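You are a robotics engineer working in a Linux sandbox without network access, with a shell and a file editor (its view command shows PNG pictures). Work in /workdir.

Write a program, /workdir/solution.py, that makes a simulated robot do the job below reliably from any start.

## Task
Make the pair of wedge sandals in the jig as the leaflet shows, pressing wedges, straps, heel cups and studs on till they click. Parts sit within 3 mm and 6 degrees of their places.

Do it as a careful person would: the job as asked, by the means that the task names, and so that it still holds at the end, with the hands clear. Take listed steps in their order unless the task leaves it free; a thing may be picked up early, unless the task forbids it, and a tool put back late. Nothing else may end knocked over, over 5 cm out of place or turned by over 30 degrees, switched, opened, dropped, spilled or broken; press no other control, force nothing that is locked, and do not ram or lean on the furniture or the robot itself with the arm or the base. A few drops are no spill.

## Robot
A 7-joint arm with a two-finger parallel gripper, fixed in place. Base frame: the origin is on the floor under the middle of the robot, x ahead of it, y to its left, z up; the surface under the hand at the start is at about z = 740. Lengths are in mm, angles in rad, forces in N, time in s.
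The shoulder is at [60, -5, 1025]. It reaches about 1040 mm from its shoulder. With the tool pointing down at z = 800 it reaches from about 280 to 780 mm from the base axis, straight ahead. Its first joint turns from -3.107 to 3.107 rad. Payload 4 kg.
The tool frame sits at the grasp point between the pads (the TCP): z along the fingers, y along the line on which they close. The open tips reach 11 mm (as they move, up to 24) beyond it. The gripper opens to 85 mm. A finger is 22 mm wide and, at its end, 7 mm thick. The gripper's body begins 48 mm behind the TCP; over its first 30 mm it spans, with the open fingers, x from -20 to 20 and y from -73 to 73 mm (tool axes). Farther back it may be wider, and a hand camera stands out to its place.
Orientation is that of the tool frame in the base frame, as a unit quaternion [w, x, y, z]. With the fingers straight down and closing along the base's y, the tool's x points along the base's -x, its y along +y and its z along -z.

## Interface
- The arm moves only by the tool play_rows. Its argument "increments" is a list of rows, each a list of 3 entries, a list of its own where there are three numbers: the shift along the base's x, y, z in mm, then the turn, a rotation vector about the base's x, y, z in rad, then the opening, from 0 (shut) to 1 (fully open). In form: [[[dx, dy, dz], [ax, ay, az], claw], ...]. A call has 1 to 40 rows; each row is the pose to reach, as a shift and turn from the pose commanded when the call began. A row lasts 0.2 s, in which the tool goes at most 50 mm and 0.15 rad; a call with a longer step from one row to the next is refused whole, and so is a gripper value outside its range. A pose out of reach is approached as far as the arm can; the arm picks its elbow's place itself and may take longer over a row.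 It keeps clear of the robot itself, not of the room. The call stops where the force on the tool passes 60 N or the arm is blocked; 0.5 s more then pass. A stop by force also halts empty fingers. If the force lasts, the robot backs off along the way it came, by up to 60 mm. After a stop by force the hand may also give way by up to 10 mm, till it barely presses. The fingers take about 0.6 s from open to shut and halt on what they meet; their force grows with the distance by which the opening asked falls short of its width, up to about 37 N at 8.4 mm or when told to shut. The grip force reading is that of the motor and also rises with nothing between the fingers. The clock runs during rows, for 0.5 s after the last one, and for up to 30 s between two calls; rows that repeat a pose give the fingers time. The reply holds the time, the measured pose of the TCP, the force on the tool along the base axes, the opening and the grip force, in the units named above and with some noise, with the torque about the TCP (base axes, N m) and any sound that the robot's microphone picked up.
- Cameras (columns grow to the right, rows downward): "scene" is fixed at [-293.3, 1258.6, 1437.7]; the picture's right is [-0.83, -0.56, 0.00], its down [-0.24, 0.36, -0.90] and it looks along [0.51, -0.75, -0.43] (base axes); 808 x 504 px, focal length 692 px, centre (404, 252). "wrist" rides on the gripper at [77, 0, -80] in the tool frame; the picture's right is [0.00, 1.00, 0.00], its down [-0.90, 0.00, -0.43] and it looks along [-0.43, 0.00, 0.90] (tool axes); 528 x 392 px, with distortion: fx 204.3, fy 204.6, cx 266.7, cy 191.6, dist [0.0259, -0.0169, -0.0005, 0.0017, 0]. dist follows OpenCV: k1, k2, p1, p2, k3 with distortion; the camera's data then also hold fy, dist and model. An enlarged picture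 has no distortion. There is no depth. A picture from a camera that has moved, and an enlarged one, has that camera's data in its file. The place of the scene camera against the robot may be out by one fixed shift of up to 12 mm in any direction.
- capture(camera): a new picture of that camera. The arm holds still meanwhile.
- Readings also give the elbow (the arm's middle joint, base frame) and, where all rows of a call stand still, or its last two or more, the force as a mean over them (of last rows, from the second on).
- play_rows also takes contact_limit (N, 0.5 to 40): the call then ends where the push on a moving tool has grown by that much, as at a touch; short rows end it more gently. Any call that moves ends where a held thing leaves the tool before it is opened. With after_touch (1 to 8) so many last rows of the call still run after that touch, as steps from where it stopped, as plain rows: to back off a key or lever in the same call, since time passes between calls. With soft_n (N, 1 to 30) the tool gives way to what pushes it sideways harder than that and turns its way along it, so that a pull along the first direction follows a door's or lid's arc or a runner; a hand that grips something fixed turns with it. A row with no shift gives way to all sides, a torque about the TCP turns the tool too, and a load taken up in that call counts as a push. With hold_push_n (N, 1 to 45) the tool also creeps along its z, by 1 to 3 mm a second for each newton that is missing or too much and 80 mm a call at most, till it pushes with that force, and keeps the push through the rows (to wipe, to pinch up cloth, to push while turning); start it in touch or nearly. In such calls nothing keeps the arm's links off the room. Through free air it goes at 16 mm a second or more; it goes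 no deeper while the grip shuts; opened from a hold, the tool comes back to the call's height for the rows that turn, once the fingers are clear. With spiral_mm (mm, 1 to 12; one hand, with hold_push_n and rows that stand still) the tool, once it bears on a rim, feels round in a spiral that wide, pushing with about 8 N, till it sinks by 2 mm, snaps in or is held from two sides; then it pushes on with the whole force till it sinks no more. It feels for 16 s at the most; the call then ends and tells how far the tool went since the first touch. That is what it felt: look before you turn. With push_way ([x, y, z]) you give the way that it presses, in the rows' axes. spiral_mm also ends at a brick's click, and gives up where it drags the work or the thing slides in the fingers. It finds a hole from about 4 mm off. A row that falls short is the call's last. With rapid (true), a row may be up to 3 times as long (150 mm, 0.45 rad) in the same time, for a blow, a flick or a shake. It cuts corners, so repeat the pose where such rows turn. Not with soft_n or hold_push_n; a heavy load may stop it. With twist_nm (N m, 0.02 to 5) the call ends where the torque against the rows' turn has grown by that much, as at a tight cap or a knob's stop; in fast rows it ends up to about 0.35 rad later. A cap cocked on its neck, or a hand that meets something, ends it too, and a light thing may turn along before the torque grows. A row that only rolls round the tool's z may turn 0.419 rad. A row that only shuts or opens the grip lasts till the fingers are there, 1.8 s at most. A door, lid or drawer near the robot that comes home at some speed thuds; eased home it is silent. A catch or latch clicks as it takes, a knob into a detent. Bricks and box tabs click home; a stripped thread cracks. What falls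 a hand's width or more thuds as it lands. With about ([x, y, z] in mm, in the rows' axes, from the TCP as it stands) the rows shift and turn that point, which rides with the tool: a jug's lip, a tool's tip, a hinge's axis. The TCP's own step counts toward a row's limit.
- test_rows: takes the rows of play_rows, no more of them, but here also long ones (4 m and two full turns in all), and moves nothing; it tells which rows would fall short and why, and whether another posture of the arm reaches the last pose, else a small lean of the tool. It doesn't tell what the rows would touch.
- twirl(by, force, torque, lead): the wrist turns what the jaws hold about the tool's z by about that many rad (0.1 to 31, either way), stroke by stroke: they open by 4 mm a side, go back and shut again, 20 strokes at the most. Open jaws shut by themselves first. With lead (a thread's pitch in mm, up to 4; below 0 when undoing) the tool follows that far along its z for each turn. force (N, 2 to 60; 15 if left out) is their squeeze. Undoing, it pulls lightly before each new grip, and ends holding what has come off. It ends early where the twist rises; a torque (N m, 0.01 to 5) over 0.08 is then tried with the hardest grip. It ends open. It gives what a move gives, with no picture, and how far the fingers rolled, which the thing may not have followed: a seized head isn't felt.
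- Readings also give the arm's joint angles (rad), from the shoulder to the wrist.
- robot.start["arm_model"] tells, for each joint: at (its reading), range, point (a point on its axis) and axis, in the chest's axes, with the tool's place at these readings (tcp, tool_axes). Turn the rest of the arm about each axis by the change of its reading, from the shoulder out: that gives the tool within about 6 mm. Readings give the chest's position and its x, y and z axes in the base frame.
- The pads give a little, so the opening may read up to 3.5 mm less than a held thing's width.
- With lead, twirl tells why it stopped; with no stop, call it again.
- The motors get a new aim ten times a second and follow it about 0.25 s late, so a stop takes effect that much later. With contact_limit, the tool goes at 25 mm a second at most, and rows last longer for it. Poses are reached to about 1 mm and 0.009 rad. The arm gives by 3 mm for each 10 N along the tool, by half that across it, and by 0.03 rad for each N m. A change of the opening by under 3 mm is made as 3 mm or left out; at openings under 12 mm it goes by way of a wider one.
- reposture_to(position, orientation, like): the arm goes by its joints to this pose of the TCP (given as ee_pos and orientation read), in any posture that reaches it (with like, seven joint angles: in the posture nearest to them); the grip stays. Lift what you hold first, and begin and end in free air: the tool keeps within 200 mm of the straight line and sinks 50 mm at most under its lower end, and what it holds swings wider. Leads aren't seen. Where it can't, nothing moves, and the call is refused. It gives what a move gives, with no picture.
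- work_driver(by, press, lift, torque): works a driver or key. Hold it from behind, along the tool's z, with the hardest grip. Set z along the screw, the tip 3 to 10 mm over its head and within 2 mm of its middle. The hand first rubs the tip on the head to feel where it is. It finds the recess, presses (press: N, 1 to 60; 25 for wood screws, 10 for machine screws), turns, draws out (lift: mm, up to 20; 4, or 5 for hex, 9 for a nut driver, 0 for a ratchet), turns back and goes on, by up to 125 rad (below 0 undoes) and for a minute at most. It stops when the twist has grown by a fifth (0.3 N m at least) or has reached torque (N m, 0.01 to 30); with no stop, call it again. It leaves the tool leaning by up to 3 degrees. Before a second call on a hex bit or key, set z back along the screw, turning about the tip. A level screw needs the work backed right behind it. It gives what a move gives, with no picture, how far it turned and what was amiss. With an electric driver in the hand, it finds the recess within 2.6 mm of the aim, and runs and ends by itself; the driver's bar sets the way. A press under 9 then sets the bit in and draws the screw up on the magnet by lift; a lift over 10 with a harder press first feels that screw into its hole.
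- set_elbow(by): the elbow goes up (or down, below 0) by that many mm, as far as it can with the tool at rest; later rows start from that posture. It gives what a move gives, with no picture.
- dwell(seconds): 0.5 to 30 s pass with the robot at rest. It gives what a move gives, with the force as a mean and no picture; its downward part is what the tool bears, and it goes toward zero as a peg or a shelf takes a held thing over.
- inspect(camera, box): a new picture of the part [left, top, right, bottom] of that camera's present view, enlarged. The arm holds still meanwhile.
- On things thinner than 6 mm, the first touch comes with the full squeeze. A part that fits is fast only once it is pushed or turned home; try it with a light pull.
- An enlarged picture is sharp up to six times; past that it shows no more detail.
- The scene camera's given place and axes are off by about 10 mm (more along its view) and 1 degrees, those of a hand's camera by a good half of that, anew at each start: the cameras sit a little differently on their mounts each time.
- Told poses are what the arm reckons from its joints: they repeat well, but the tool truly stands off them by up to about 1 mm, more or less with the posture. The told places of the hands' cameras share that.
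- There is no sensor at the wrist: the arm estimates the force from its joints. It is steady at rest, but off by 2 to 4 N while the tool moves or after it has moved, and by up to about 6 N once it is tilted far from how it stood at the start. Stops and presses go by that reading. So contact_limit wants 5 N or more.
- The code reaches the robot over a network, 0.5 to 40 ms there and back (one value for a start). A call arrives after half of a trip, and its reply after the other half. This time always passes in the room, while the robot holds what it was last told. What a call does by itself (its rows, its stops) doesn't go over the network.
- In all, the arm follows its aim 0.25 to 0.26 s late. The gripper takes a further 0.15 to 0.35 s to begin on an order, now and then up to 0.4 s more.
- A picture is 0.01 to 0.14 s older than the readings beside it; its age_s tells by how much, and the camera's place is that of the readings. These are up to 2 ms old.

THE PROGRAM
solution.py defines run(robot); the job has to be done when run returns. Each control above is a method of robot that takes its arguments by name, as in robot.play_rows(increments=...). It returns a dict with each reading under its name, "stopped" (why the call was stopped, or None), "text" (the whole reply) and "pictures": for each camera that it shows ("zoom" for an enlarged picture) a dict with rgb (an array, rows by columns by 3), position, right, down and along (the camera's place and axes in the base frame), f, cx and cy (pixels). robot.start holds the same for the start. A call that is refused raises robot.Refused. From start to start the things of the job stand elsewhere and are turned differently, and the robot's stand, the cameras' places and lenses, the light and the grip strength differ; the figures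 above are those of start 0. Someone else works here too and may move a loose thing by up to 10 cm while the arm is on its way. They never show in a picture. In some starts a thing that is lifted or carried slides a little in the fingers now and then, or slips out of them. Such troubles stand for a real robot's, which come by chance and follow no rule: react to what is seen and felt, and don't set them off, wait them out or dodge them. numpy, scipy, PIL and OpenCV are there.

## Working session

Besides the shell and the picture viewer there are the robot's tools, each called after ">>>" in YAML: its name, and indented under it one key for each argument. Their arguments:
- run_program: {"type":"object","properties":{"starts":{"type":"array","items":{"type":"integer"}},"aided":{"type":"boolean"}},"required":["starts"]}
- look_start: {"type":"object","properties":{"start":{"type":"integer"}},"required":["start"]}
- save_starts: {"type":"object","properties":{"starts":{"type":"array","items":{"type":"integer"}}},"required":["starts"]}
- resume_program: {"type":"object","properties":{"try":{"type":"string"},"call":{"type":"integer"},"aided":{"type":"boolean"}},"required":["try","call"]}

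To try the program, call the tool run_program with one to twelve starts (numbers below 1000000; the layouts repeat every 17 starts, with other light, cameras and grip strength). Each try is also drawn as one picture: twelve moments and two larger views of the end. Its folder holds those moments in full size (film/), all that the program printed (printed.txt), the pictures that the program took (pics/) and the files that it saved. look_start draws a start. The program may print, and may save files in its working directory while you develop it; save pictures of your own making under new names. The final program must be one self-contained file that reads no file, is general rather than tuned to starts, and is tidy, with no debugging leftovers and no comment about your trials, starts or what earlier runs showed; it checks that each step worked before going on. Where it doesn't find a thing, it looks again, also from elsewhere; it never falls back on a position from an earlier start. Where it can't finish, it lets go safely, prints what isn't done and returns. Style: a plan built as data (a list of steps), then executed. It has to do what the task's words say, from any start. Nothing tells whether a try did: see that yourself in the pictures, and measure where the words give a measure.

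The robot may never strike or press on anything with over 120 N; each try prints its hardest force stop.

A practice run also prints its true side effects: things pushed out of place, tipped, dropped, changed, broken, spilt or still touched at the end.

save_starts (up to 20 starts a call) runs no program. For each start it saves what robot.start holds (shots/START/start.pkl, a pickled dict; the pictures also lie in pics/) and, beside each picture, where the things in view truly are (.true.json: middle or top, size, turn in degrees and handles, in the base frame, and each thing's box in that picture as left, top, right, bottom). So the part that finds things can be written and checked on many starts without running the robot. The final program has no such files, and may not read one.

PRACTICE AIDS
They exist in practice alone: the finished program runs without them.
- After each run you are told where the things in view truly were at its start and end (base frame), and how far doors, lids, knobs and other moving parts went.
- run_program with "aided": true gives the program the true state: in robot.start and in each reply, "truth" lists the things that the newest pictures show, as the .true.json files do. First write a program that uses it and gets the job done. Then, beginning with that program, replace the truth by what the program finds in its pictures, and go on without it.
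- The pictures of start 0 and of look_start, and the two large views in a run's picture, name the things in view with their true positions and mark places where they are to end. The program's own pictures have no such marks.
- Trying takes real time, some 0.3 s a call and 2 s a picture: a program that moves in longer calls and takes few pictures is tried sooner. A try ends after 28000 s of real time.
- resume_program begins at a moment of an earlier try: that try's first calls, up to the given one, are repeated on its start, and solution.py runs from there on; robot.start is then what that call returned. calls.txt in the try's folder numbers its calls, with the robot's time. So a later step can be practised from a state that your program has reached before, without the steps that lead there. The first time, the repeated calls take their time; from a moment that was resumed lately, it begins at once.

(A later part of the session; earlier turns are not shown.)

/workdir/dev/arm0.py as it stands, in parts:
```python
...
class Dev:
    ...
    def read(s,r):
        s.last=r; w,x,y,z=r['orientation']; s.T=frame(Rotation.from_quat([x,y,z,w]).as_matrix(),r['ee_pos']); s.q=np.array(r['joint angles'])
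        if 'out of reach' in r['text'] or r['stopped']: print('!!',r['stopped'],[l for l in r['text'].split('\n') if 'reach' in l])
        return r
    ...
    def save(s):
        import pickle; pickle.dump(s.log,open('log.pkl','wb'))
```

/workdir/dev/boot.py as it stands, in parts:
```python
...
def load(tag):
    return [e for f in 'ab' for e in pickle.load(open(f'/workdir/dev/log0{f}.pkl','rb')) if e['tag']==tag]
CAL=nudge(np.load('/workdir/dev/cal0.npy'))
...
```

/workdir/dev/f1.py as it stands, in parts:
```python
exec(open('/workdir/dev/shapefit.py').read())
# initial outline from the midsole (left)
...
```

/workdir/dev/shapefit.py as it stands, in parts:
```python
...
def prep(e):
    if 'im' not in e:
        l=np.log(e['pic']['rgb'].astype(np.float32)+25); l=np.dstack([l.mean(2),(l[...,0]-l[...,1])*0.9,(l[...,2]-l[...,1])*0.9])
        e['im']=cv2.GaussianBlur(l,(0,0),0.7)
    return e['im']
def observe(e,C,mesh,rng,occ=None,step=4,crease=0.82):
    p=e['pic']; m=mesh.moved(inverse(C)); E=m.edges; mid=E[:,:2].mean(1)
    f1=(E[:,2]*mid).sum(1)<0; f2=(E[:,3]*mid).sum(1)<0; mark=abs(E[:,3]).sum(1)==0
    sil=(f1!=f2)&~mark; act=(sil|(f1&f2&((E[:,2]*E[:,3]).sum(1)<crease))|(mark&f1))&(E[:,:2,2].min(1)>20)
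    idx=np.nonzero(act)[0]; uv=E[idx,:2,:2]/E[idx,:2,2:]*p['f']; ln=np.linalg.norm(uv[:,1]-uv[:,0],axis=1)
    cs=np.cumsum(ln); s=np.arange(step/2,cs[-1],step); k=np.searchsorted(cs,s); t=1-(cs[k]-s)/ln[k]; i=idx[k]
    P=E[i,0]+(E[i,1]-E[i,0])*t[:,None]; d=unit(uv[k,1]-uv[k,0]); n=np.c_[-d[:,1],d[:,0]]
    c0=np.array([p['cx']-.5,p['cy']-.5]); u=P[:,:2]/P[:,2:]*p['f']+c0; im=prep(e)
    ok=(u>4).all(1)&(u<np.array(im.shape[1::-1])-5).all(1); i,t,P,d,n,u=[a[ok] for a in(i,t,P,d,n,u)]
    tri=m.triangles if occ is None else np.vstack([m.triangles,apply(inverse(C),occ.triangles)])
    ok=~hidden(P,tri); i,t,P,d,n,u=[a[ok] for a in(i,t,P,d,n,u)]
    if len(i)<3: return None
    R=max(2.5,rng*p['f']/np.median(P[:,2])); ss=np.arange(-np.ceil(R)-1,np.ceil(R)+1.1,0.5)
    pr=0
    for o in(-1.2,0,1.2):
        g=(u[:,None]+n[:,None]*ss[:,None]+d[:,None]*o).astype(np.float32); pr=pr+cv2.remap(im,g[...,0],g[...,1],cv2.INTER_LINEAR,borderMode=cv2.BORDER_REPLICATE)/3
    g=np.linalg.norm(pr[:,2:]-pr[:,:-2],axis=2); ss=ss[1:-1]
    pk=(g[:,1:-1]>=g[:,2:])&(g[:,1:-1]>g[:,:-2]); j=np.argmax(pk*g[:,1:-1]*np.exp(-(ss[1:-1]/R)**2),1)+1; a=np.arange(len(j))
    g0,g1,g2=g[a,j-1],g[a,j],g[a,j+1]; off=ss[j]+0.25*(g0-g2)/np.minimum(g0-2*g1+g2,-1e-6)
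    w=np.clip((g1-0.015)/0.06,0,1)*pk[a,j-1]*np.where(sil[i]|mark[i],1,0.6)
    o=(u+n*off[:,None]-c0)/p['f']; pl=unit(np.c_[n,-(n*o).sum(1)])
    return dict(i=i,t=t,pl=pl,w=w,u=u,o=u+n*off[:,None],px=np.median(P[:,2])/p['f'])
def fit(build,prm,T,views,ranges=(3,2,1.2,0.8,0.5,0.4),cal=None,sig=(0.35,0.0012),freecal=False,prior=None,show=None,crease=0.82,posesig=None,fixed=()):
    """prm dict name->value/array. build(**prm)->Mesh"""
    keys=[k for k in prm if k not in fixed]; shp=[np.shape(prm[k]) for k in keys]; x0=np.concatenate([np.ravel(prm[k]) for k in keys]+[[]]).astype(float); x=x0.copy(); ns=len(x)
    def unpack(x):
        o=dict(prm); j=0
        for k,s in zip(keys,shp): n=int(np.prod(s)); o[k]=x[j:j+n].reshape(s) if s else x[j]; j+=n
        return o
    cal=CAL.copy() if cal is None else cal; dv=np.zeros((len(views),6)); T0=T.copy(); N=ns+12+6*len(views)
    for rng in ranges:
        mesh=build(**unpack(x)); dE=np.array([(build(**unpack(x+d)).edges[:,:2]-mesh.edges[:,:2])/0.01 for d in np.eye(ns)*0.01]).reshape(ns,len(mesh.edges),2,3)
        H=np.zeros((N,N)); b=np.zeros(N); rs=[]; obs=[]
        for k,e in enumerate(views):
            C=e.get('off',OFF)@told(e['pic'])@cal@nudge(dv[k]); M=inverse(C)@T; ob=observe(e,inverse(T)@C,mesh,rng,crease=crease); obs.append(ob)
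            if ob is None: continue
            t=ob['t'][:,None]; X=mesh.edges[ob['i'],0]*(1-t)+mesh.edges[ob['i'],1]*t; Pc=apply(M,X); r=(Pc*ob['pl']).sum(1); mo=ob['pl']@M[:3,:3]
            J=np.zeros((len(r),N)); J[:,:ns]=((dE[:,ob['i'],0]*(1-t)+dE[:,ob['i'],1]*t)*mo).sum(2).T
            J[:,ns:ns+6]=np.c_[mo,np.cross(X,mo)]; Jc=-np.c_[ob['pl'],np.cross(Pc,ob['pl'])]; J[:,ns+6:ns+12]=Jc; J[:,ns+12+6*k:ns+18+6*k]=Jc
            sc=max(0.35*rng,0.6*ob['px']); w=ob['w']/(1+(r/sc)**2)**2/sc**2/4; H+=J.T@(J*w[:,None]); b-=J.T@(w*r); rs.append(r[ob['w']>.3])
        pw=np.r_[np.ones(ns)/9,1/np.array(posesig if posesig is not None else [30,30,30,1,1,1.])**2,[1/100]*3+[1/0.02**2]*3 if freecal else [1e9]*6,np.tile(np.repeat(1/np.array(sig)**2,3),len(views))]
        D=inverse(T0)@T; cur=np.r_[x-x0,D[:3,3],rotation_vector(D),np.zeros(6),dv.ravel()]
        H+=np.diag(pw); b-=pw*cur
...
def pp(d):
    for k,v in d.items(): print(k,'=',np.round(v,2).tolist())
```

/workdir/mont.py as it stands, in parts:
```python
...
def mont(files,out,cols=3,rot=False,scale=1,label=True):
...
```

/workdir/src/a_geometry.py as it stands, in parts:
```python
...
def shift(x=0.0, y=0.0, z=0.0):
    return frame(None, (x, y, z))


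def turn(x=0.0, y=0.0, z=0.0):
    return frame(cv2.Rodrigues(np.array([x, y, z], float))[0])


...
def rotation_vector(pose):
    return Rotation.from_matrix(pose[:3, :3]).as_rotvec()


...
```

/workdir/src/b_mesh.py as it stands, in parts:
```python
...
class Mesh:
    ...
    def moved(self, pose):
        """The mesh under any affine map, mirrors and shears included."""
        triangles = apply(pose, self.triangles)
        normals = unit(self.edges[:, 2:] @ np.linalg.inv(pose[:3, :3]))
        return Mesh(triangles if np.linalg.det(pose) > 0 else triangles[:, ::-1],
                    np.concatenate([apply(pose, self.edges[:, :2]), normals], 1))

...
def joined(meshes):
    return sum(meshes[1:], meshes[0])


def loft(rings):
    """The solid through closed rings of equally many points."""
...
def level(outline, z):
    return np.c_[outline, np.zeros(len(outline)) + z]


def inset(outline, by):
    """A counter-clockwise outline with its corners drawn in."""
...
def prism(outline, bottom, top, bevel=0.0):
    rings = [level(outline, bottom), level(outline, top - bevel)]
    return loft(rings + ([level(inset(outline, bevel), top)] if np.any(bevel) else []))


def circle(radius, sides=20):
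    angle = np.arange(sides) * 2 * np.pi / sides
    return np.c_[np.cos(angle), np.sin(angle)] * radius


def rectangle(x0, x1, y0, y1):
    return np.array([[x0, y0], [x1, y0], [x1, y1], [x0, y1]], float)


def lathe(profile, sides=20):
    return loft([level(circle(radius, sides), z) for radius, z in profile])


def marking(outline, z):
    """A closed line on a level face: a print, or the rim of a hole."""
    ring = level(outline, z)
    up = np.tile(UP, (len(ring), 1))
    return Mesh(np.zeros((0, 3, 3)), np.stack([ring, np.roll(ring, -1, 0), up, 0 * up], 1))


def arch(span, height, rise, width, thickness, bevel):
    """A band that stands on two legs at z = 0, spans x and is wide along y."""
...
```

View /workdir/tmp/a.png

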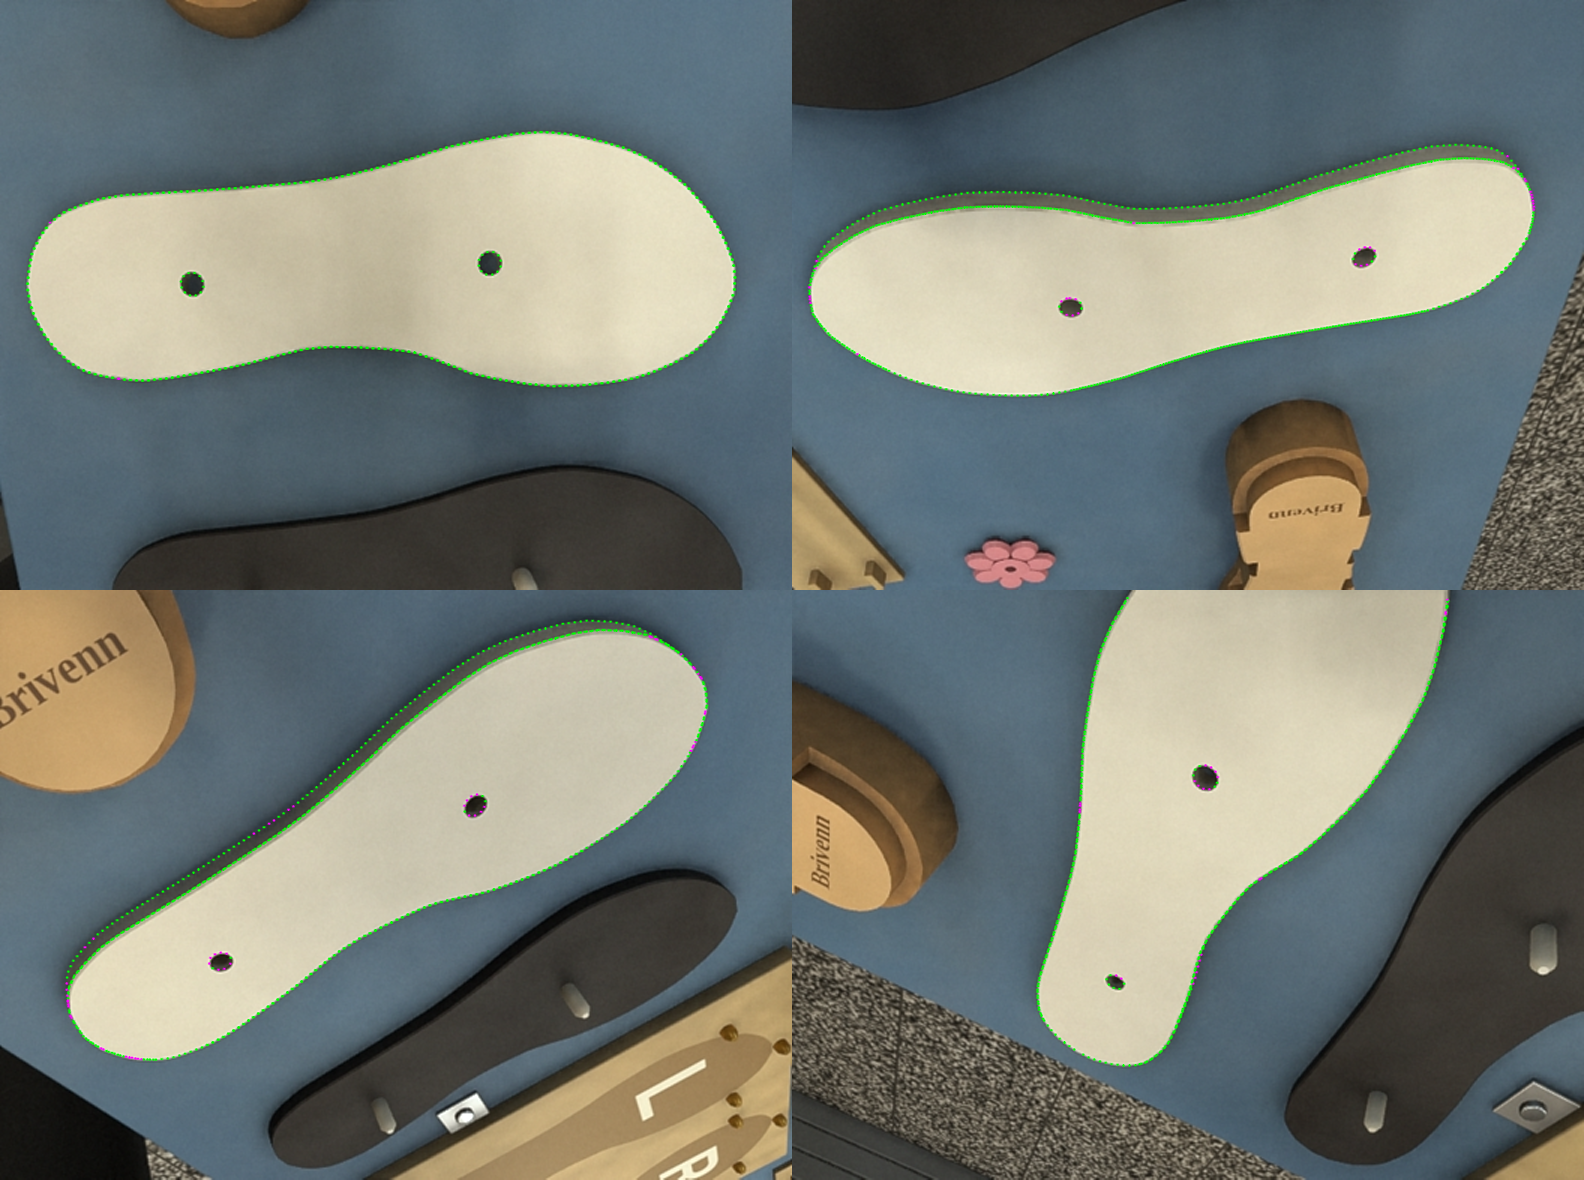

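```bash
cd /workdir; python3 - <<'E'
import re
s=open('dev/shapefit.py').read()
s=s.replace("l=np.log(e['pic']['rgb'].astype(np.float32)+25);","l=e['pic']['rgb'].astype(np.float32)/120;")
open('dev/shapefit.py','w').write(s)
E
cat > dev/f2.py <<'E'
exec(open('/workdir/dev/shapefit.py').read())
O=np.load('/workdir/dev/O1.npy'); O=(O-(O.min(0)+O.max(0))/2); O*=232/np.ptp(O[:,1]); Nn=inset(O,1)-O
MIR=np.diag([-1.,1,1,1])
# jig frame: x right, y toe, z=0 top of board ; mosaic px -> mm
def px(u,v): return np.array([(v-538)*0.3,(u-560.5)*0.3])*0.9925
pins=np.array([px(*p) for p in [(154,337),(241,228),(241,445),(863,228),(863,486),(966,375)]])
Ll=np.array([px(*p) for p in [(674,287),(674,392),(698,392),(698,316),(815,316),(815,287)]])
def jig(d,w,l,y0,sx,sy,pins,Ll,pr,ph,pc,pt,th):
    left=joined([marking(O+Nn*d[:,None]+[-sx,sy],0)]+[lathe([(pr,0),(pr,ph),(pt,pc)],12).moved(shift(*p)) for p in pins])
    return prism(rectangle(-w,w,y0-l,y0+l),-th,0)+left+left.moved(MIR)+marking(Ll,0)
V=load('jig')+load('jigq')
p=dict(d=np.zeros(64),w=121.,l=129.,y0=0.,sx=57.6,sy=0.,pins=pins,Ll=Ll,pr=4.,ph=4.,pc=8.,pt=2.,th=10.)
T=shift(458,48.5,750.7)@turn(z=-np.pi/2)
def prior(d,**k):
    Q=O+Nn*d[:,None]; return np.r_[(np.ptp(Q[:,1])-232)*300,(Q.min(0)+Q.max(0))*100,np.diff(d)*3]
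p,T,cal=fit(jig,p,T,V,freecal=True,prior=prior,fixed=('sy',),show=[0,4,9,15],ranges=(4,3,2,1.2,.8,.5,.5))
d=p.pop('d'); pp(p); print(d.round(1)); np.save('/workdir/dev/O2.npy',O+Nn*d[:,None]); print(np.ptp(O+Nn*d[:,None],axis=0))
np.save('/workdir/dev/cal0.npy',np.r_[cal[:3,3],rotation_vector(cal)]); CAL=cal
O=O+Nn*d[:,None]
def mid(g,h,bev,holes,r,hh): return joined([prism(inset(O,g),0,h,bev)]+[marking(circle(r)+p,hh) for p in holes])
V=load('mid'); p,T,_=fit(mid,dict(g=0.,h=9.,bev=0.8,holes=np.array([[-1.5,-62],[-1.5,36]]),r=3.6,hh=9.),shift(435,347,740)@turn(z=-np.pi/2),V); pp(p)
def out(g,h,bev,holes,r,ph,pc,pt): return joined([prism(inset(O,g),0,h,bev)]+[lathe([(r,h),(r,ph),(pt,pc)],16).moved(shift(*p)) for p in holes])
V=load('out'); p,T,_=fit(out,dict(g=0.,h=8.,bev=0.8,holes=p['holes'],r=3.2,ph=22.,pc=25.,pt=1.5),shift(442,235,740)@turn(z=np.radians(-87)),V); pp(p)
E
time python3 dev/f2.py
```

```text
n 11068 med|r| 0.053 inl 0.91 pos [457.809  49.699 750.572] rot [ -0.107   0.005 -90.015] dv rms [0.127 0.123 0.14  0.288 0.374 0.186]
cal [5.118 3.446 6.96 ] [ 2.788  1.34  -0.924]
w = 121.14
l = 129.07
y0 = -0.17
sx = 57.75
sy = 0.0
pins = [[-59.88, -120.51], [-92.14, -94.85], [-27.62, -94.84], [-91.83, 89.77], [-15.25, 89.78], [-47.92, 120.43]]
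Ll = [[-74.98, 34.11], [-43.58, 34.12], [-43.57, 41.04], [-66.11, 41.03], [-66.11, 76.12], [-74.99, 76.1]]
pr = 3.99
ph = 3.83
pc = 7.16
pt = 1.91
th = 4.38
[-0.  -0.   0.3  0.3  0.4  0.8  1.   1.2  1.3  1.2  1.2  1.1  1.   0.9  0.8  0.6  0.5  0.5  0.4  0.1  0.1  0.1 -0.1 -0.1 -0.2 -0.4 -0.3 -0.4 -0.4 -0.4 -0.6
 -0.5 -0.3 -0.2 -0.   0.  -0.1 -0.2 -0.1 -0.1 -0.2 -0.2 -0.1 -0.2 -0.2 -0.1 -0.2 -0.3 -0.4 -0.4 -0.7 -0.9 -1.  -1.2 -1.3 -1.4 -1.6 -1.6 -1.7 -1.6 -1.5 -1.3
 -0.9 -0.8]
[ 80.738 232.157]
n 2843 med|r| 0.058 inl 0.93 pos [434.387 347.007 741.228] rot [ -0.142  -0.015 -89.52 ] dv rms [0.07  0.05  0.297 0.182 0.251 0.097]
g = 0.08
h = 7.38
bev = -0.0
holes = [[-2.69, -61.86], [-1.85, 35.87]]
r = 3.78
hh = 8.15
n 2758 med|r| 0.052 inl 0.95 pos [441.86  235.239 741.038] rot [ -0.051   0.038 -87.047] dv rms [0.032 0.034 0.147 0.229 0.288 0.227]
g = 0.0
h = 6.33
bev = -0.0
holes = [[-2.63, -61.91], [-1.83, 35.91]]
r = 3.51
ph = 21.11
pc = 24.1
pt = 1.44
real	0m18.812s
user	0m23.242s
sys	0m0.446s
```

View /workdir/tmp/a.png

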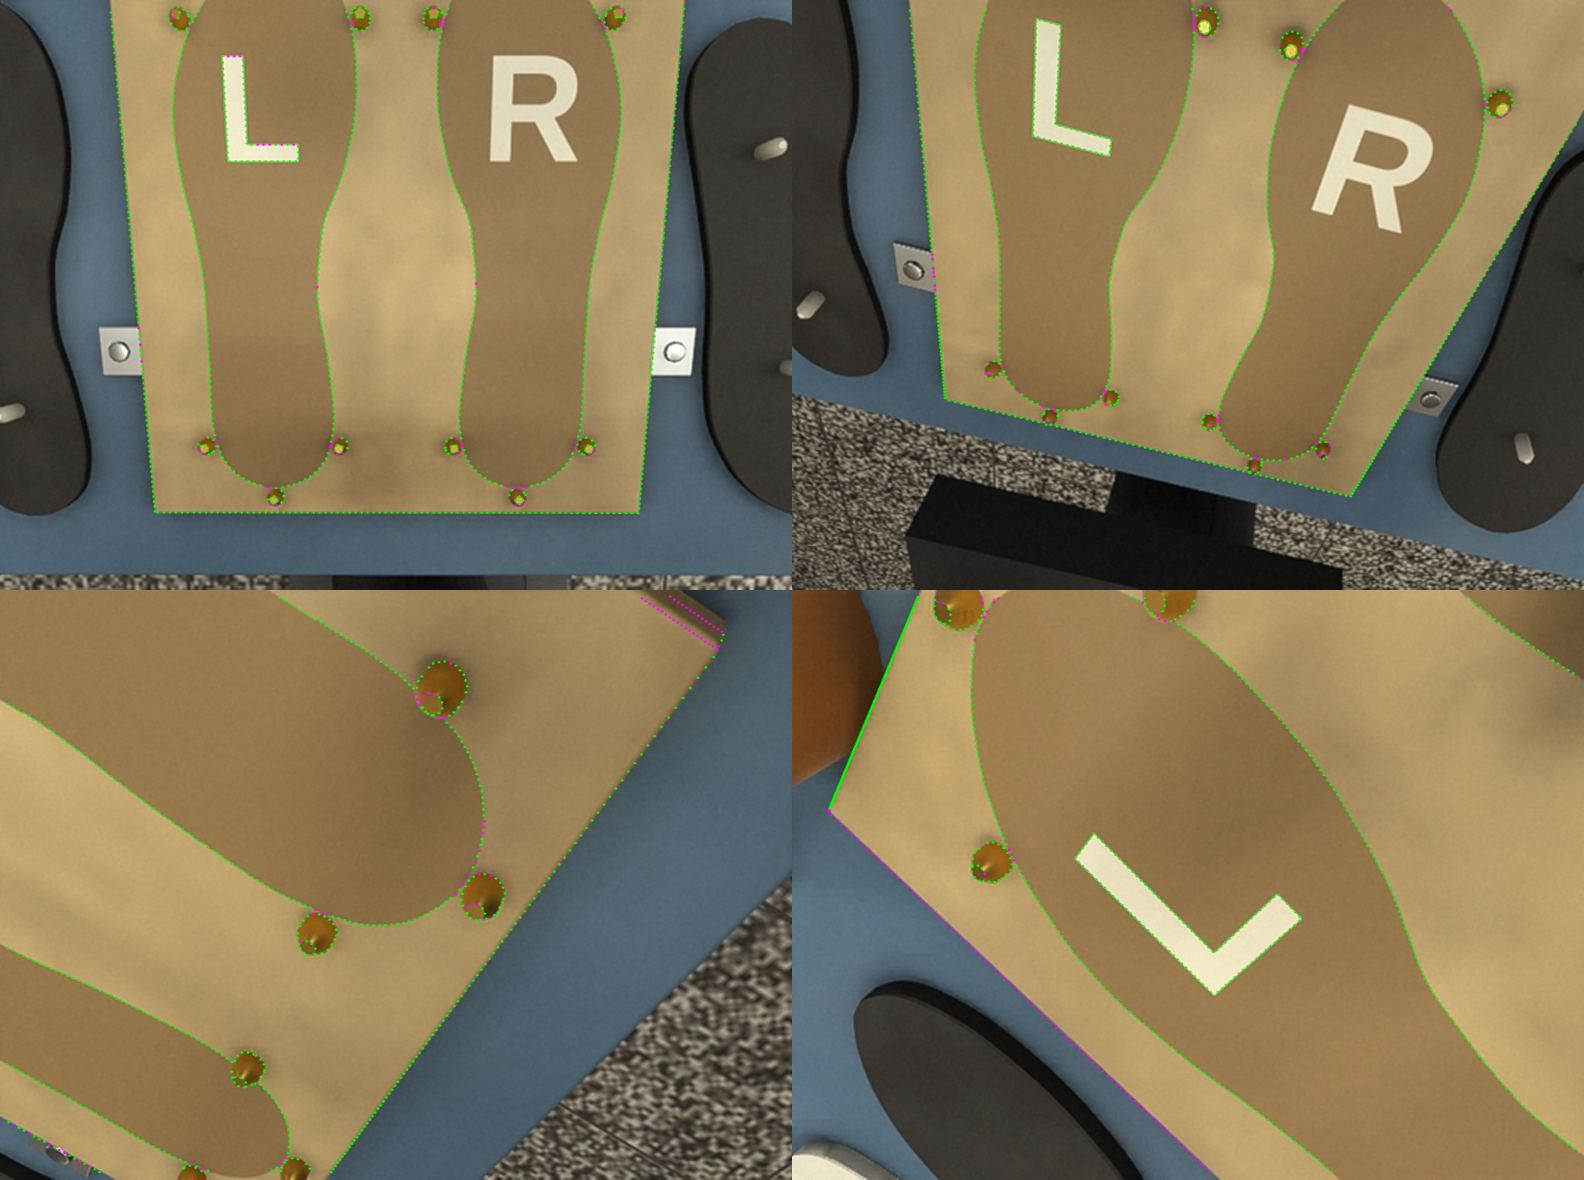

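```bash
cd /workdir; cat > dev/f3.py <<'E'
exec(open('/workdir/dev/shapefit.py').read())
O=np.load('/workdir/dev/O2.npy')
top=np.argmax(O[:,1]); bot=np.argmin(O[:,1]); Oo=np.roll(O,-bot,0); top=(top-bot)%64
SIDE={1:Oo[:top+1],-1:np.vstack([Oo[top:],Oo[:1]])[::-1]}
KN=np.array([-116,-75,-60,-45,-30,-15,0,15,30,45,60,116.])
init=dict(ins=[-45.5,-24.5,-27.2,18.],nar=[2.7,21.1,-30.,20.3],toeL=[43.8,66.6,-33.],toeR=[56.2,79,33.],heel=[-2.1,-78.,-112.,24.],fl=[6,6,6.],ledge=28.,bev=1.,H=[36,36,35,32.5,29,25,21,17.5,15.5,14.5,14.5,14.5],z0=0.8)
init={k:np.array(v,float) for k,v in init.items()}
def wedge(ins,nar,toeL,toeR,heel,fl,ledge,bev,H,z0):
    def side(s):
        S=SIDE[s]; k=2 if s<0 else 3; toe=toeL if s<0 else toeR; I=init
        cuts=[(ins[0],ins[1],ins[k]),(nar[0],nar[1],nar[k]),tuple(toe)]; c0=[I['ins'],I['nar'],I['toeL' if s<0 else 'toeR']]
        x=lambda y:np.interp(y,S[:,1],S[:,0]); P=[(x(heel[1]),heel[1],1)]; last=I['heel'][1]
        for (a,b,xx),c in zip(cuts,c0):
            P+=[(*q,1) for q in S if last+2<q[1]<c[0]-2]+[(x(a),a,1),(xx,a,0),(xx,(a+b)/2,0),(xx,b,0),(x(b),b,1)]; last=c[1]
        return P+[(*q,1) for q in S[:-1] if q[1]>last+2]
    a=np.linspace(np.pi,2*np.pi,15); r=heel[3]
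    U=[(heel[0]-r,heel[1],0)]+[(heel[0]+r*np.cos(t),heel[2]+r+r*np.sin(t),0) for t in a]+[(heel[0]+r,heel[1],0)]
    P=np.array(U+side(1)+[(*SIDE[1][-1],1)]+side(-1)[::-1]); Q=P[:,:2]; h=np.interp(Q[:,1],KN,H)
    inn=inset(Q,bev*P[:,2]); corner=(P[:,2]>0)&((np.roll(P[:,2],1)==0)|(np.roll(P[:,2],-1)==0)); inn[corner]=Q[corner]-np.sign(Q[corner,:1])*[bev,0]
    body=loft([level(Q,z0),level(Q,h-bev*P[:,2]-0.01),level(inn,h)])
    Oi=inset(O,0.08); hb=np.array([q for q,o in zip(np.roll(Oi,-top-bot,0),np.roll(O,-top-bot,0)) if o[1]<-80])
    hb=np.vstack([[np.interp(heel[1]+1,*SIDE[-1].T[::-1])+.08,heel[1]+1],hb,[np.interp(heel[1]+1,*SIDE[1].T[::-1])-.08,heel[1]+1]])
    return body+prism(Oi,z0+.05,fl[0])+prism(hb,z0+2,ledge)
V=load('wedge')
def prior(H,**k): return np.diff(np.diff(H)/np.diff(KN))*8
p,T,_=fit(wedge,dict(init),shift(404,539,740.3)@turn(z=np.radians(-3)),V,prior=prior,show=[1,2,6,9],ranges=(3,2,1.5,1,.8,.5,.4,.4),posesig=[9,9,1e-2,1e-3,1e-3,1]); pp(p)
E
time python3 dev/f3.py
```

```text
n 7174 med|r| 0.064 inl 0.88 pos [403.584 538.963 740.3  ] rot [ 0.026  0.01  -2.828] dv rms [0.1   0.1   0.15  0.308 0.328 0.446]
ins = [-44.33, -23.4, -26.88, 17.67]
nar = [3.63, 22.53, -30.26, 20.9]
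toeL = [45.54, 68.48, -33.11]
toeR = [57.6, 80.61, 34.44]
heel = [-2.14, -75.86, -110.35, 23.55]
fl = [7.53, 6.0, 6.0]
ledge = 25.58
bev = 0.05
H = [35.66, 35.48, 33.46, 33.07, 30.84, 25.85, 22.45, 20.8, 16.91, 16.38, 16.06, 17.12]
z0 = 0.74
real	0m15.337s
user	0m17.516s
sys	0m0.293s
```

View /workdir/tmp/a.png

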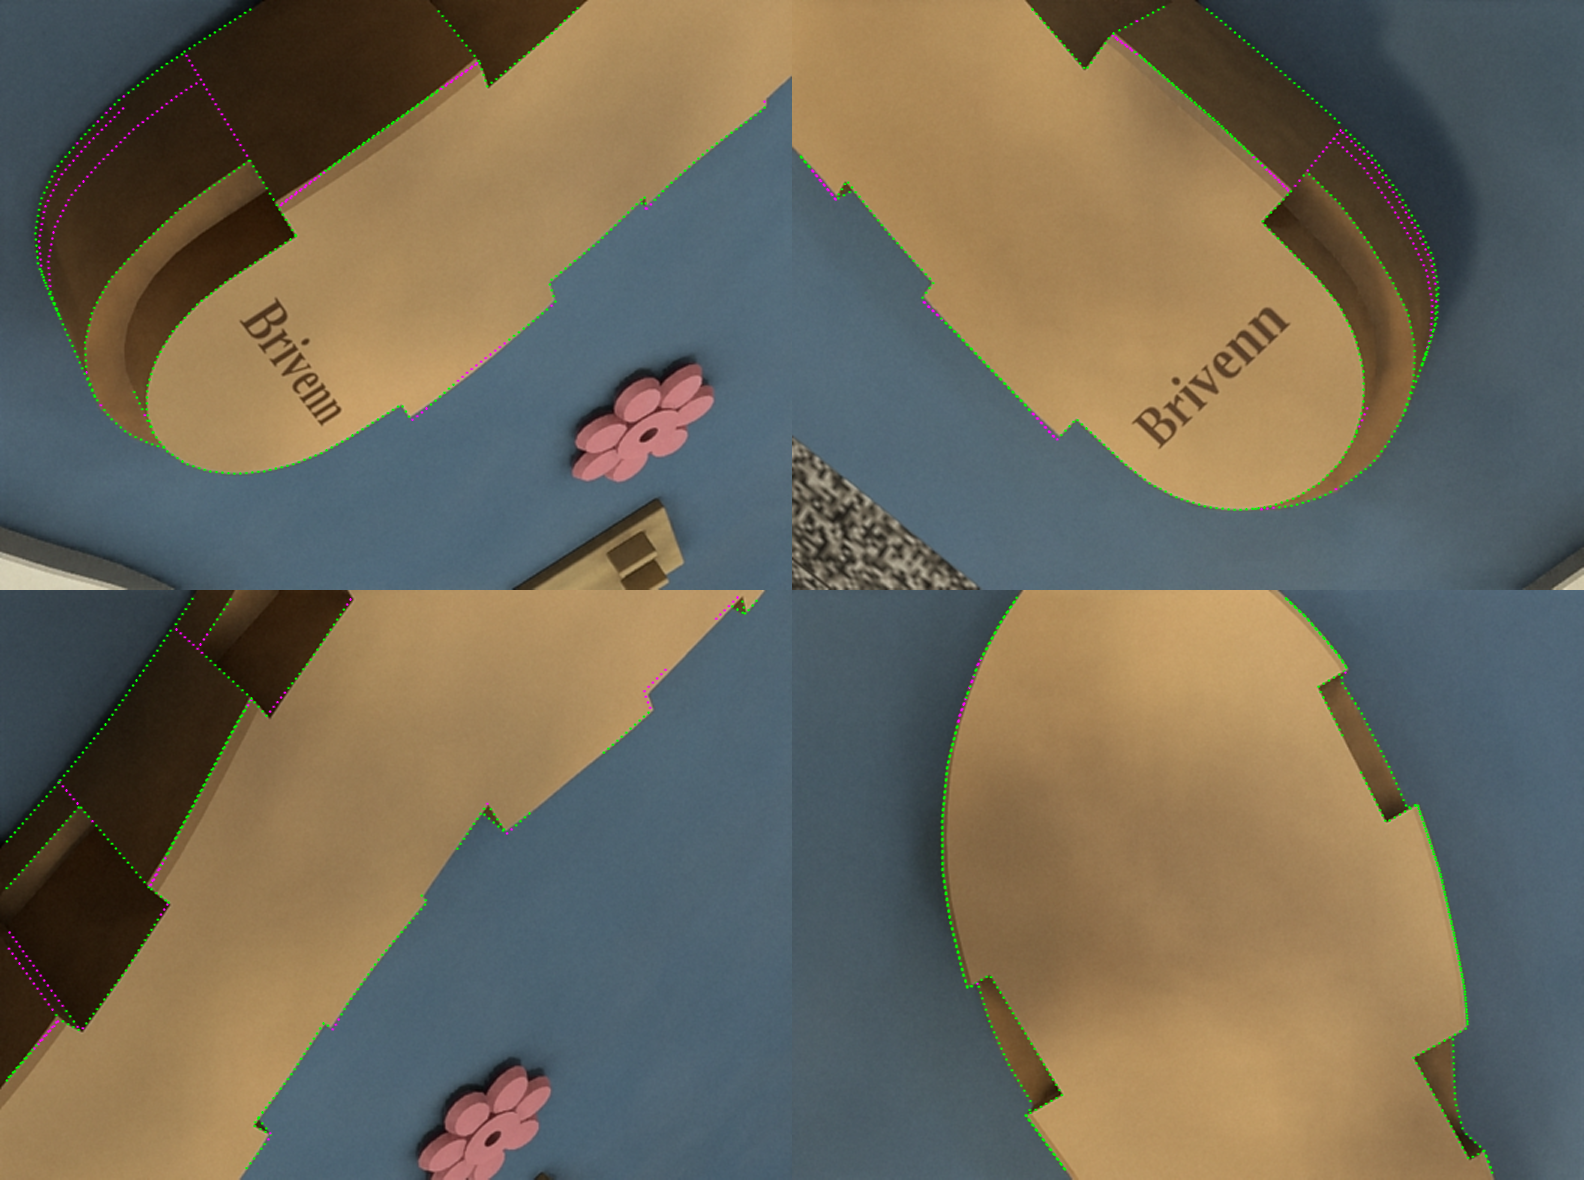

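```bash
cd /workdir; python3 - <<'E'
s=open('dev/shapefit.py').read()
s=s.replace("def observe(e,C,mesh,rng,occ=None,step=4,crease=0.82):","def observe(e,C,mesh,rng,occ=None,step=4,crease=0.82,up=None):")
s=s.replace("((E[:,2]*E[:,3]).sum(1)<crease))","(((E[:,2]*E[:,3]).sum(1)<0.35)|(abs((E[:,2]-E[:,3])@up)>0.5)))")
s=s.replace("mesh,rng,crease=crease)","mesh,rng,crease=crease,up=C[2,:3])")
open('dev/shapefit.py','w').write(s)
s=open('dev/f3.py').read()
s=s.replace("h=np.interp(Q[:,1],KN,H)","u=np.clip((Q[:,1]-H[2])/(H[3]-H[2]),0,1); h=H[0]+(H[1]-H[0])*u*u*(3-2*u)")
s=s[:s.index("init=dict")]+"init=dict(ins=[-44.33,-23.4,-26.88,17.67],nar=[3.63,22.53,-30.26,20.9],toeL=[45.54,68.48,-33.11],toeR=[57.6,80.61,34.44],heel=[-2.14,-75.86,-110.35,23.55],fl=[7.5],ledge=25.6,bev=1.2,H=[36,17.5,-65,45],z0=0.8)\n"+s[s.index("init={k"):]
s=s.replace("prior=prior,","").replace("shift(404,539,740.3)","shift(403.6,539,740.3)").replace("np.radians(-3)","np.radians(-2.83)").replace("(3,2,1.5,1,.8,.5,.4,.4)","(1.5,1,.8,.5,.4,.4)").replace("show=[1,2,6,9]","show=None")
open('dev/f3.py','w').write(s)
E
python3 dev/f3.py
cat > dev/f4.py <<'E'
exec(open('/workdir/dev/shapefit.py').read())
def lying(x,y,z,yaw,h): return shift(x,y,z)@turn(z=np.radians(yaw))@turn(x=np.pi/2)@shift(z=-h/2)
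def nar(span,height,rise,width,th,bev): return arch(span,height,rise,width,th,bev)
p,T,_=fit(nar,dict(span=60.,height=59.,rise=30.,width=18.,th=4.,bev=0.3),lying(631,5,749.3,-54,59),load('narrow'),ranges=(2,1.2,.8,.5,.4,.4)); pp(p)
def toe(span,height,rise,width,th,bev,sh,pr,pc,ph,pt,cr,ch):
    S=np.eye(4); S[1,0]=sh
    return arch(span,height,rise,width,th,bev).moved(S)+lathe([(pr,height),(pr,pc),(pt,ph)],16)+lathe([(cr,height-.5),(cr,ch)],20)
for sh,yaw in ((0.17,86),):
    T=lying(735,395,751,yaw,64)@turn(z=-np.arctan(sh))
    p,T,_=fit(toe,dict(span=75.,height=44.,rise=32.,width=22.,th=3.6,bev=0.4,sh=sh,pr=2.2,pc=62.,ph=64.,pt=1.,cr=8.,ch=45.2),T,load('toeL'),ranges=(3,2,1.2,.8,.5,.4,.4),show=[0,2,3,4]); pp(p)
E
python3 dev/f4.py
```

```text
n 5848 med|r| 0.041 inl 0.94 pos [403.599 539.003 740.3  ] rot [ 0.028  0.033 -2.821] dv rms [0.091 0.13  0.133 0.377 0.302 0.381]
ins = [-44.33, -23.42, -26.85, 17.66]
nar = [3.6, 22.46, -30.21, 20.88]
toeL = [45.51, 68.36, -32.84]
toeR = [57.43, 80.37, 34.16]
heel = [-2.15, -75.86, -110.38, 23.54]
fl = [7.52]
ledge = 25.62
bev = 1.22
H = [35.64, 17.56, -70.04, 44.44]
z0 = 0.76
n 3818 med|r| 0.034 inl 0.99 pos [654.433  21.927 748.767] rot [ 82.779 -41.751 -41.699] dv rms [0.127 0.123 0.098 0.312 0.253 0.247]
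span = 59.7
height = 58.7
rise = 31.87
width = 17.41
th = 3.87
bev = 0.16
n 3122 med|r| 0.055 inl 0.93 pos [702.615 397.133 751.41 ] rot [64.891 71.439 59.06 ] dv rms [0.119 0.06  0.157 0.149 0.168 0.26 ]
span = 75.4
height = 43.61
rise = 31.67
width = 21.42
th = 3.74
bev = 0.16
sh = 0.17
pr = 2.33
pc = 62.25
ph = 64.21
pt = 0.96
cr = 7.95
ch = 44.77
```

View /workdir/tmp/a.png

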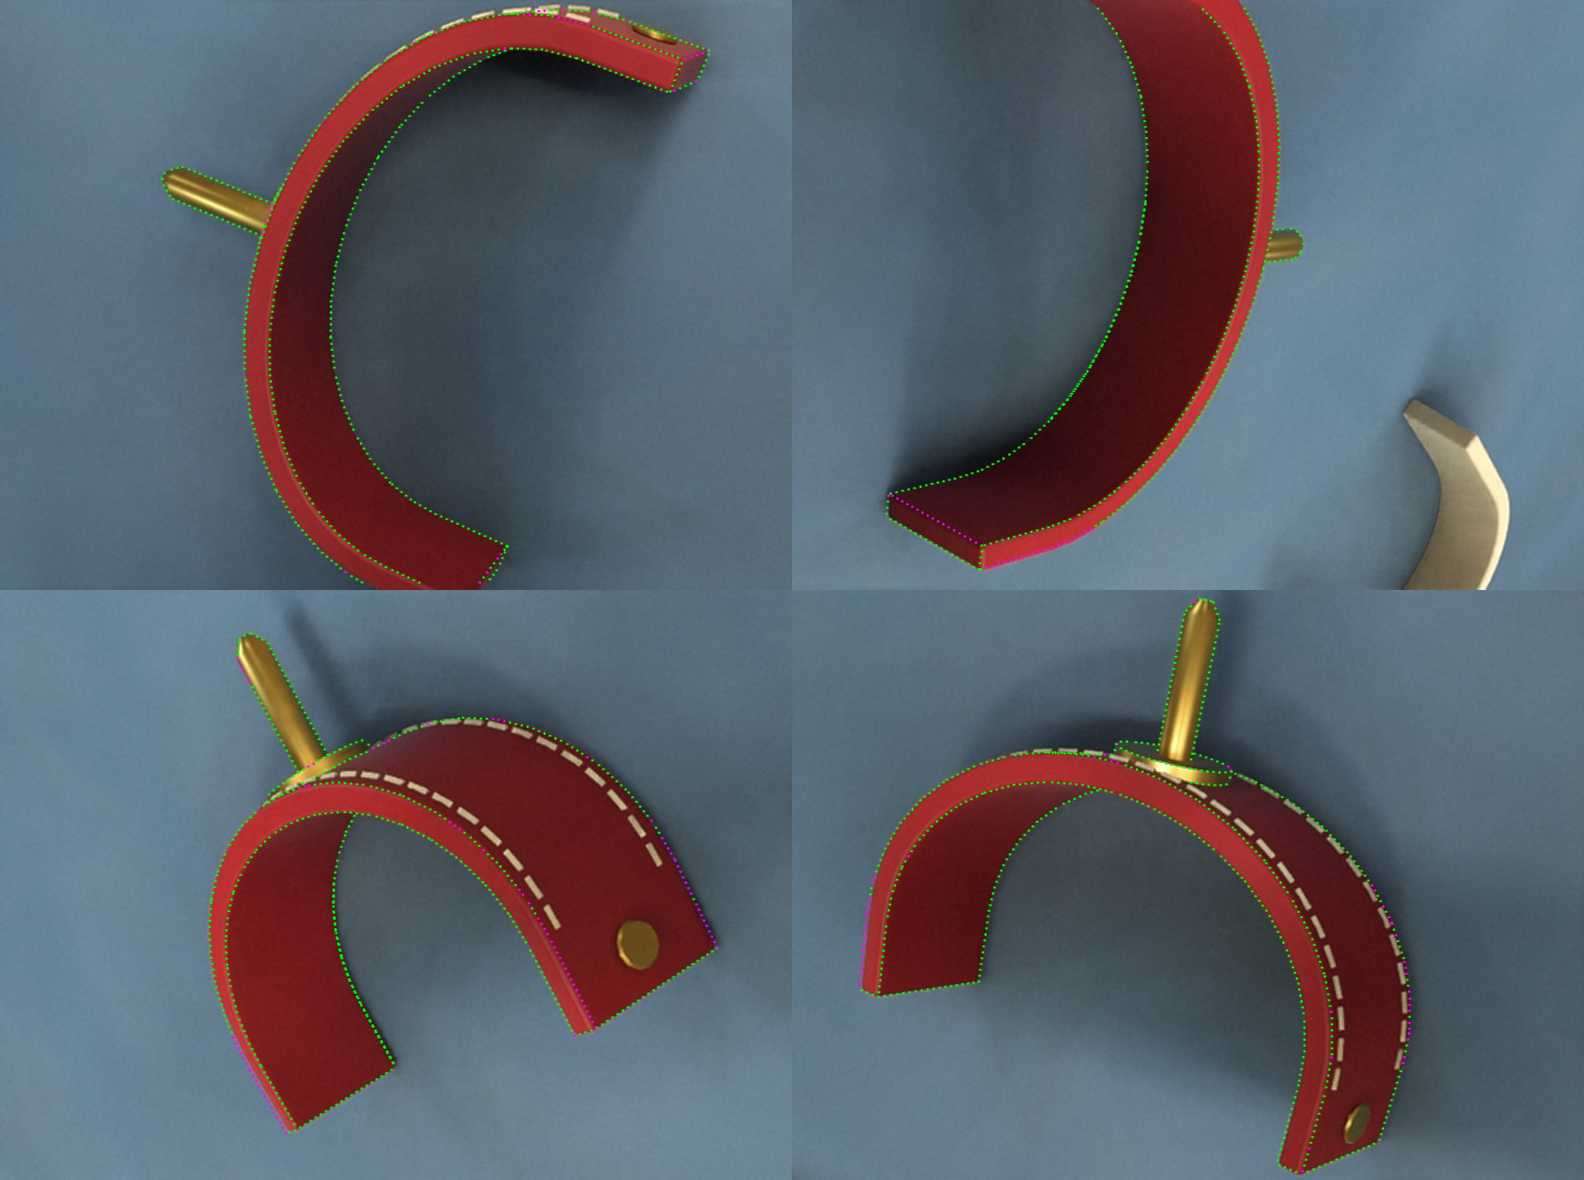

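```bash
cd /workdir; cat >> dev/boot.py <<'E'
import json,glob
def frompics(run,nums):
    out=[]
    for n in nums:
        f=glob.glob(f'/workdir/runs/{run}*/pics/{n:03d}_zoom.json')[0]; p=json.load(open(f)); p={k:np.array(v) if isinstance(v,list) else v for k,v in p.items()}
        p['rgb']=cv2.imread(f[:-4]+'png')[...,::-1].copy(); out.append(dict(pic=p))
    return out
E
cat > dev/f5.py <<'E'
exec(open('/workdir/dev/shapefit.py').read())
def lying(x,y,z,yaw,h,t=90): return shift(x,y,z)@turn(z=np.radians(yaw))@turn(x=np.radians(t))@shift(z=-h/2)
def nar(span,height,rise,width,th,bev): return arch(span,height,rise,width,th,bev)
R=(2,1.2,.8,.5,.4,.4)
for b in (0.3,0.6):
    p,T,_=fit(nar,dict(span=60.,height=59.,rise=32.,width=18.,th=4.,bev=b),lying(631,5,749.3,-54,59),load('narrow'),ranges=R,fixed=['bev']); print({k:round(v,2) for k,v in p.items()})
def toe(span,height,rise,width,th,bev,sh,pr,pc,ph,pt,cr,ch):
    S=np.eye(4); S[1,0]=sh
    return arch(span,height,rise,width,th,bev).moved(S)+lathe([(pr,height),(pr,pc),(pt,ph)],16)+lathe([(cr,height-.5),(cr,ch)],20)
for b in (0.3,0.6):
    p,T,_=fit(toe,dict(span=75.8,height=43.7,rise=32.,width=22.,th=4.,bev=b,sh=.167,pr=2.3,pc=62.2,ph=64.2,pt=1.,cr=8.,ch=44.8),lying(735,395,751,86,64)@turn(z=-.167),load('toeL'),ranges=R,fixed=['bev']); print({k:round(float(v),3) for k,v in p.items()})
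V=frompics('004',[16,41,43,12])
p,T,_=fit(nar,dict(span=53.3,height=80.,rise=27.,width=20.,th=4.,bev=.6),lying(643,205,754,47,80,95),V,ranges=(3,3)+R,fixed=['bev'],show=[0,1]); print({k:round(v,2) for k,v in p.items()}); a=cv2.imread('/workdir/tmp/a.png')
V=frompics('004',[18,43,16,41])
p,T,_=fit(nar,dict(span=56.,height=38.,rise=28.,width=42.,th=4.,bev=.6),lying(612,141,761,-38,38),V,ranges=(3,3)+R,fixed=['bev'],show=[0,1]); print({k:round(v,2) for k,v in p.items()}); b=cv2.imread('/workdir/tmp/a.png')
def flower(n):
    def f(c,a,b,h,bev,hub,hh,hole):
        E=circle(1,14)*[a,b]+[c,0]; petal=loft([level(inset(E,bev),0),level(E,bev),level(E,h-bev),level(inset(E,bev),h)])
        return joined([petal.moved(turn(z=2*np.pi*k/n)) for k in range(n)])+prism(circle(hub,28),0,hh)+marking(circle(hole),hh)
    return f
p,T,_=fit(flower(7),dict(c=15.,a=8.,b=6.6,h=6.,bev=1.,hub=9.6,hh=7.,hole=2.9),shift(713,-3,740.3)@turn(z=np.radians(1)),load('flower'),ranges=(1.2,.8,.5,.4,.3,.3),show=[1],posesig=[9,9,.01,.01,.01,1]); print({k:round(v,2) for k,v in p.items()}); c=cv2.imread('/workdir/tmp/a.png')
p,T,_=fit(flower(6),dict(c=10.,a=5.4,b=4.5,h=6.,bev=.8,hub=6.5,hh=7.,hole=2.9),shift(708,84,740.3)@turn(z=np.radians(28)),load('small'),ranges=(1.2,.8,.5,.4,.3,.3),posesig=[9,9,.01,.01,.01,1]); print({k:round(v,2) for k,v in p.items()})
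p,T,_=fit(lambda r,h1,r2,h:lathe([(r,0),(r,h1),(r2,h)],24),dict(r=7.5,h1=9.,r2=5.5,h=13.),shift(691,305,740.3),load('stud')+frompics('004',[21]),ranges=(1.5,1.2,.8,.5,.4,.3),show=[0],posesig=[9,9,.01,.01,.01,.01]); print({k:round(v,2) for k,v in p.items()}); d=cv2.imread('/workdir/tmp/a.png')
mont([a,b,np.hstack([c[:,:792],d[:,:792]])],'/workdir/tmp/a.png',1,scale=0.8)
E
python3 dev/f5.py
```

```text
n 3808 med|r| 0.036 inl 0.99 pos [654.417  21.919 748.775] rot [ 82.766 -41.739 -41.711] dv rms [0.131 0.13  0.104 0.291 0.224 0.252]
{'span': np.float64(59.7), 'height': np.float64(58.68), 'rise': np.float64(31.88), 'width': np.float64(17.69), 'th': np.float64(3.87), 'bev': 0.3}
n 3809 med|r| 0.037 inl 0.99 pos [654.415  21.902 748.792] rot [ 82.763 -41.74  -41.707] dv rms [0.13  0.127 0.098 0.291 0.229 0.239]
{'span': np.float64(59.69), 'height': np.float64(58.67), 'rise': np.float64(31.87), 'width': np.float64(18.27), 'th': np.float64(3.86), 'bev': 0.6}
n 3131 med|r| 0.056 inl 0.92 pos [702.637 397.125 751.404] rot [64.874 71.45  59.046] dv rms [0.12  0.059 0.164 0.161 0.15  0.272]
{'span': 75.417, 'height': 43.6, 'rise': 31.687, 'width': 21.685, 'th': 3.744, 'bev': 0.3, 'sh': 0.171, 'pr': 2.327, 'pc': 62.245, 'ph': 64.202, 'pt': 0.953, 'cr': 7.922, 'ch': 44.758}
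n 3123 med|r| 0.059 inl 0.92 pos [702.649 397.131 751.439] rot [64.894 71.486 59.02 ] dv rms [0.123 0.062 0.158 0.148 0.161 0.295]
{'span': 75.399, 'height': 43.584, 'rise': 31.682, 'width': 22.228, 'th': 3.741, 'bev': 0.6, 'sh': 0.171, 'pr': 2.325, 'pc': 62.243, 'ph': 64.196, 'pt': 0.957, 'cr': 7.938, 'ch': 44.748}
n 1755 med|r| 0.046 inl 0.92 pos [614.519 232.03  756.446] rot [89.709 38.029 36.14 ] dv rms [0.104 0.019 0.149 0.266 0.493 0.164]
{'span': np.float64(53.19), 'height': np.float64(79.74), 'rise': np.float64(31.87), 'width': np.float64(20.16), 'th': np.float64(3.78), 'bev': 0.6}
n 1114 med|r| 0.044 inl 0.96 pos [622.304 155.07  761.007] rot [ 86.373 -29.63  -29.562] dv rms [0.02  0.061 0.082 0.261 0.17  0.14 ]
{'span': np.float64(55.58), 'height': np.float64(37.71), 'rise': np.float64(27.74), 'width': np.float64(42.03), 'th': np.float64(3.84), 'bev': 0.6}
n 1588 med|r| 0.034 inl 0.91 pos [712.757  -2.934 740.3  ] rot [-0.102  0.1    1.563] dv rms [0.141 0.083 0.116 0.198 0.245 0.159]
{'c': np.float64(14.68), 'a': np.float64(8.27), 'b': np.float64(6.91), 'h': np.float64(6.42), 'bev': np.float64(2.64), 'hub': np.float64(9.66), 'hh': np.float64(6.31), 'hole': np.float64(2.93)}
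n 1490 med|r| 0.048 inl 0.89 pos [708.013  84.236 740.3  ] rot [-0.023  0.101 27.416] dv rms [0.097 0.068 0.082 0.119 0.168 0.094]
{'c': np.float64(9.87), 'a': np.float64(5.48), 'b': np.float64(4.64), 'h': np.float64(6.24), 'bev': np.float64(1.6), 'hub': np.float64(6.52), 'hh': np.float64(6.61), 'hole': np.float64(2.93)}
n 444 med|r| 0.022 inl 1.0 pos [690.245 305.177 740.299] rot [-0.103  0.064  0.002] dv rms [0.149 0.14  0.042 0.112 0.487 0.18 ]
{'r': np.float64(7.45), 'h1': np.float64(8.82), 'r2': np.float64(5.83), 'h': np.float64(11.79)}
```

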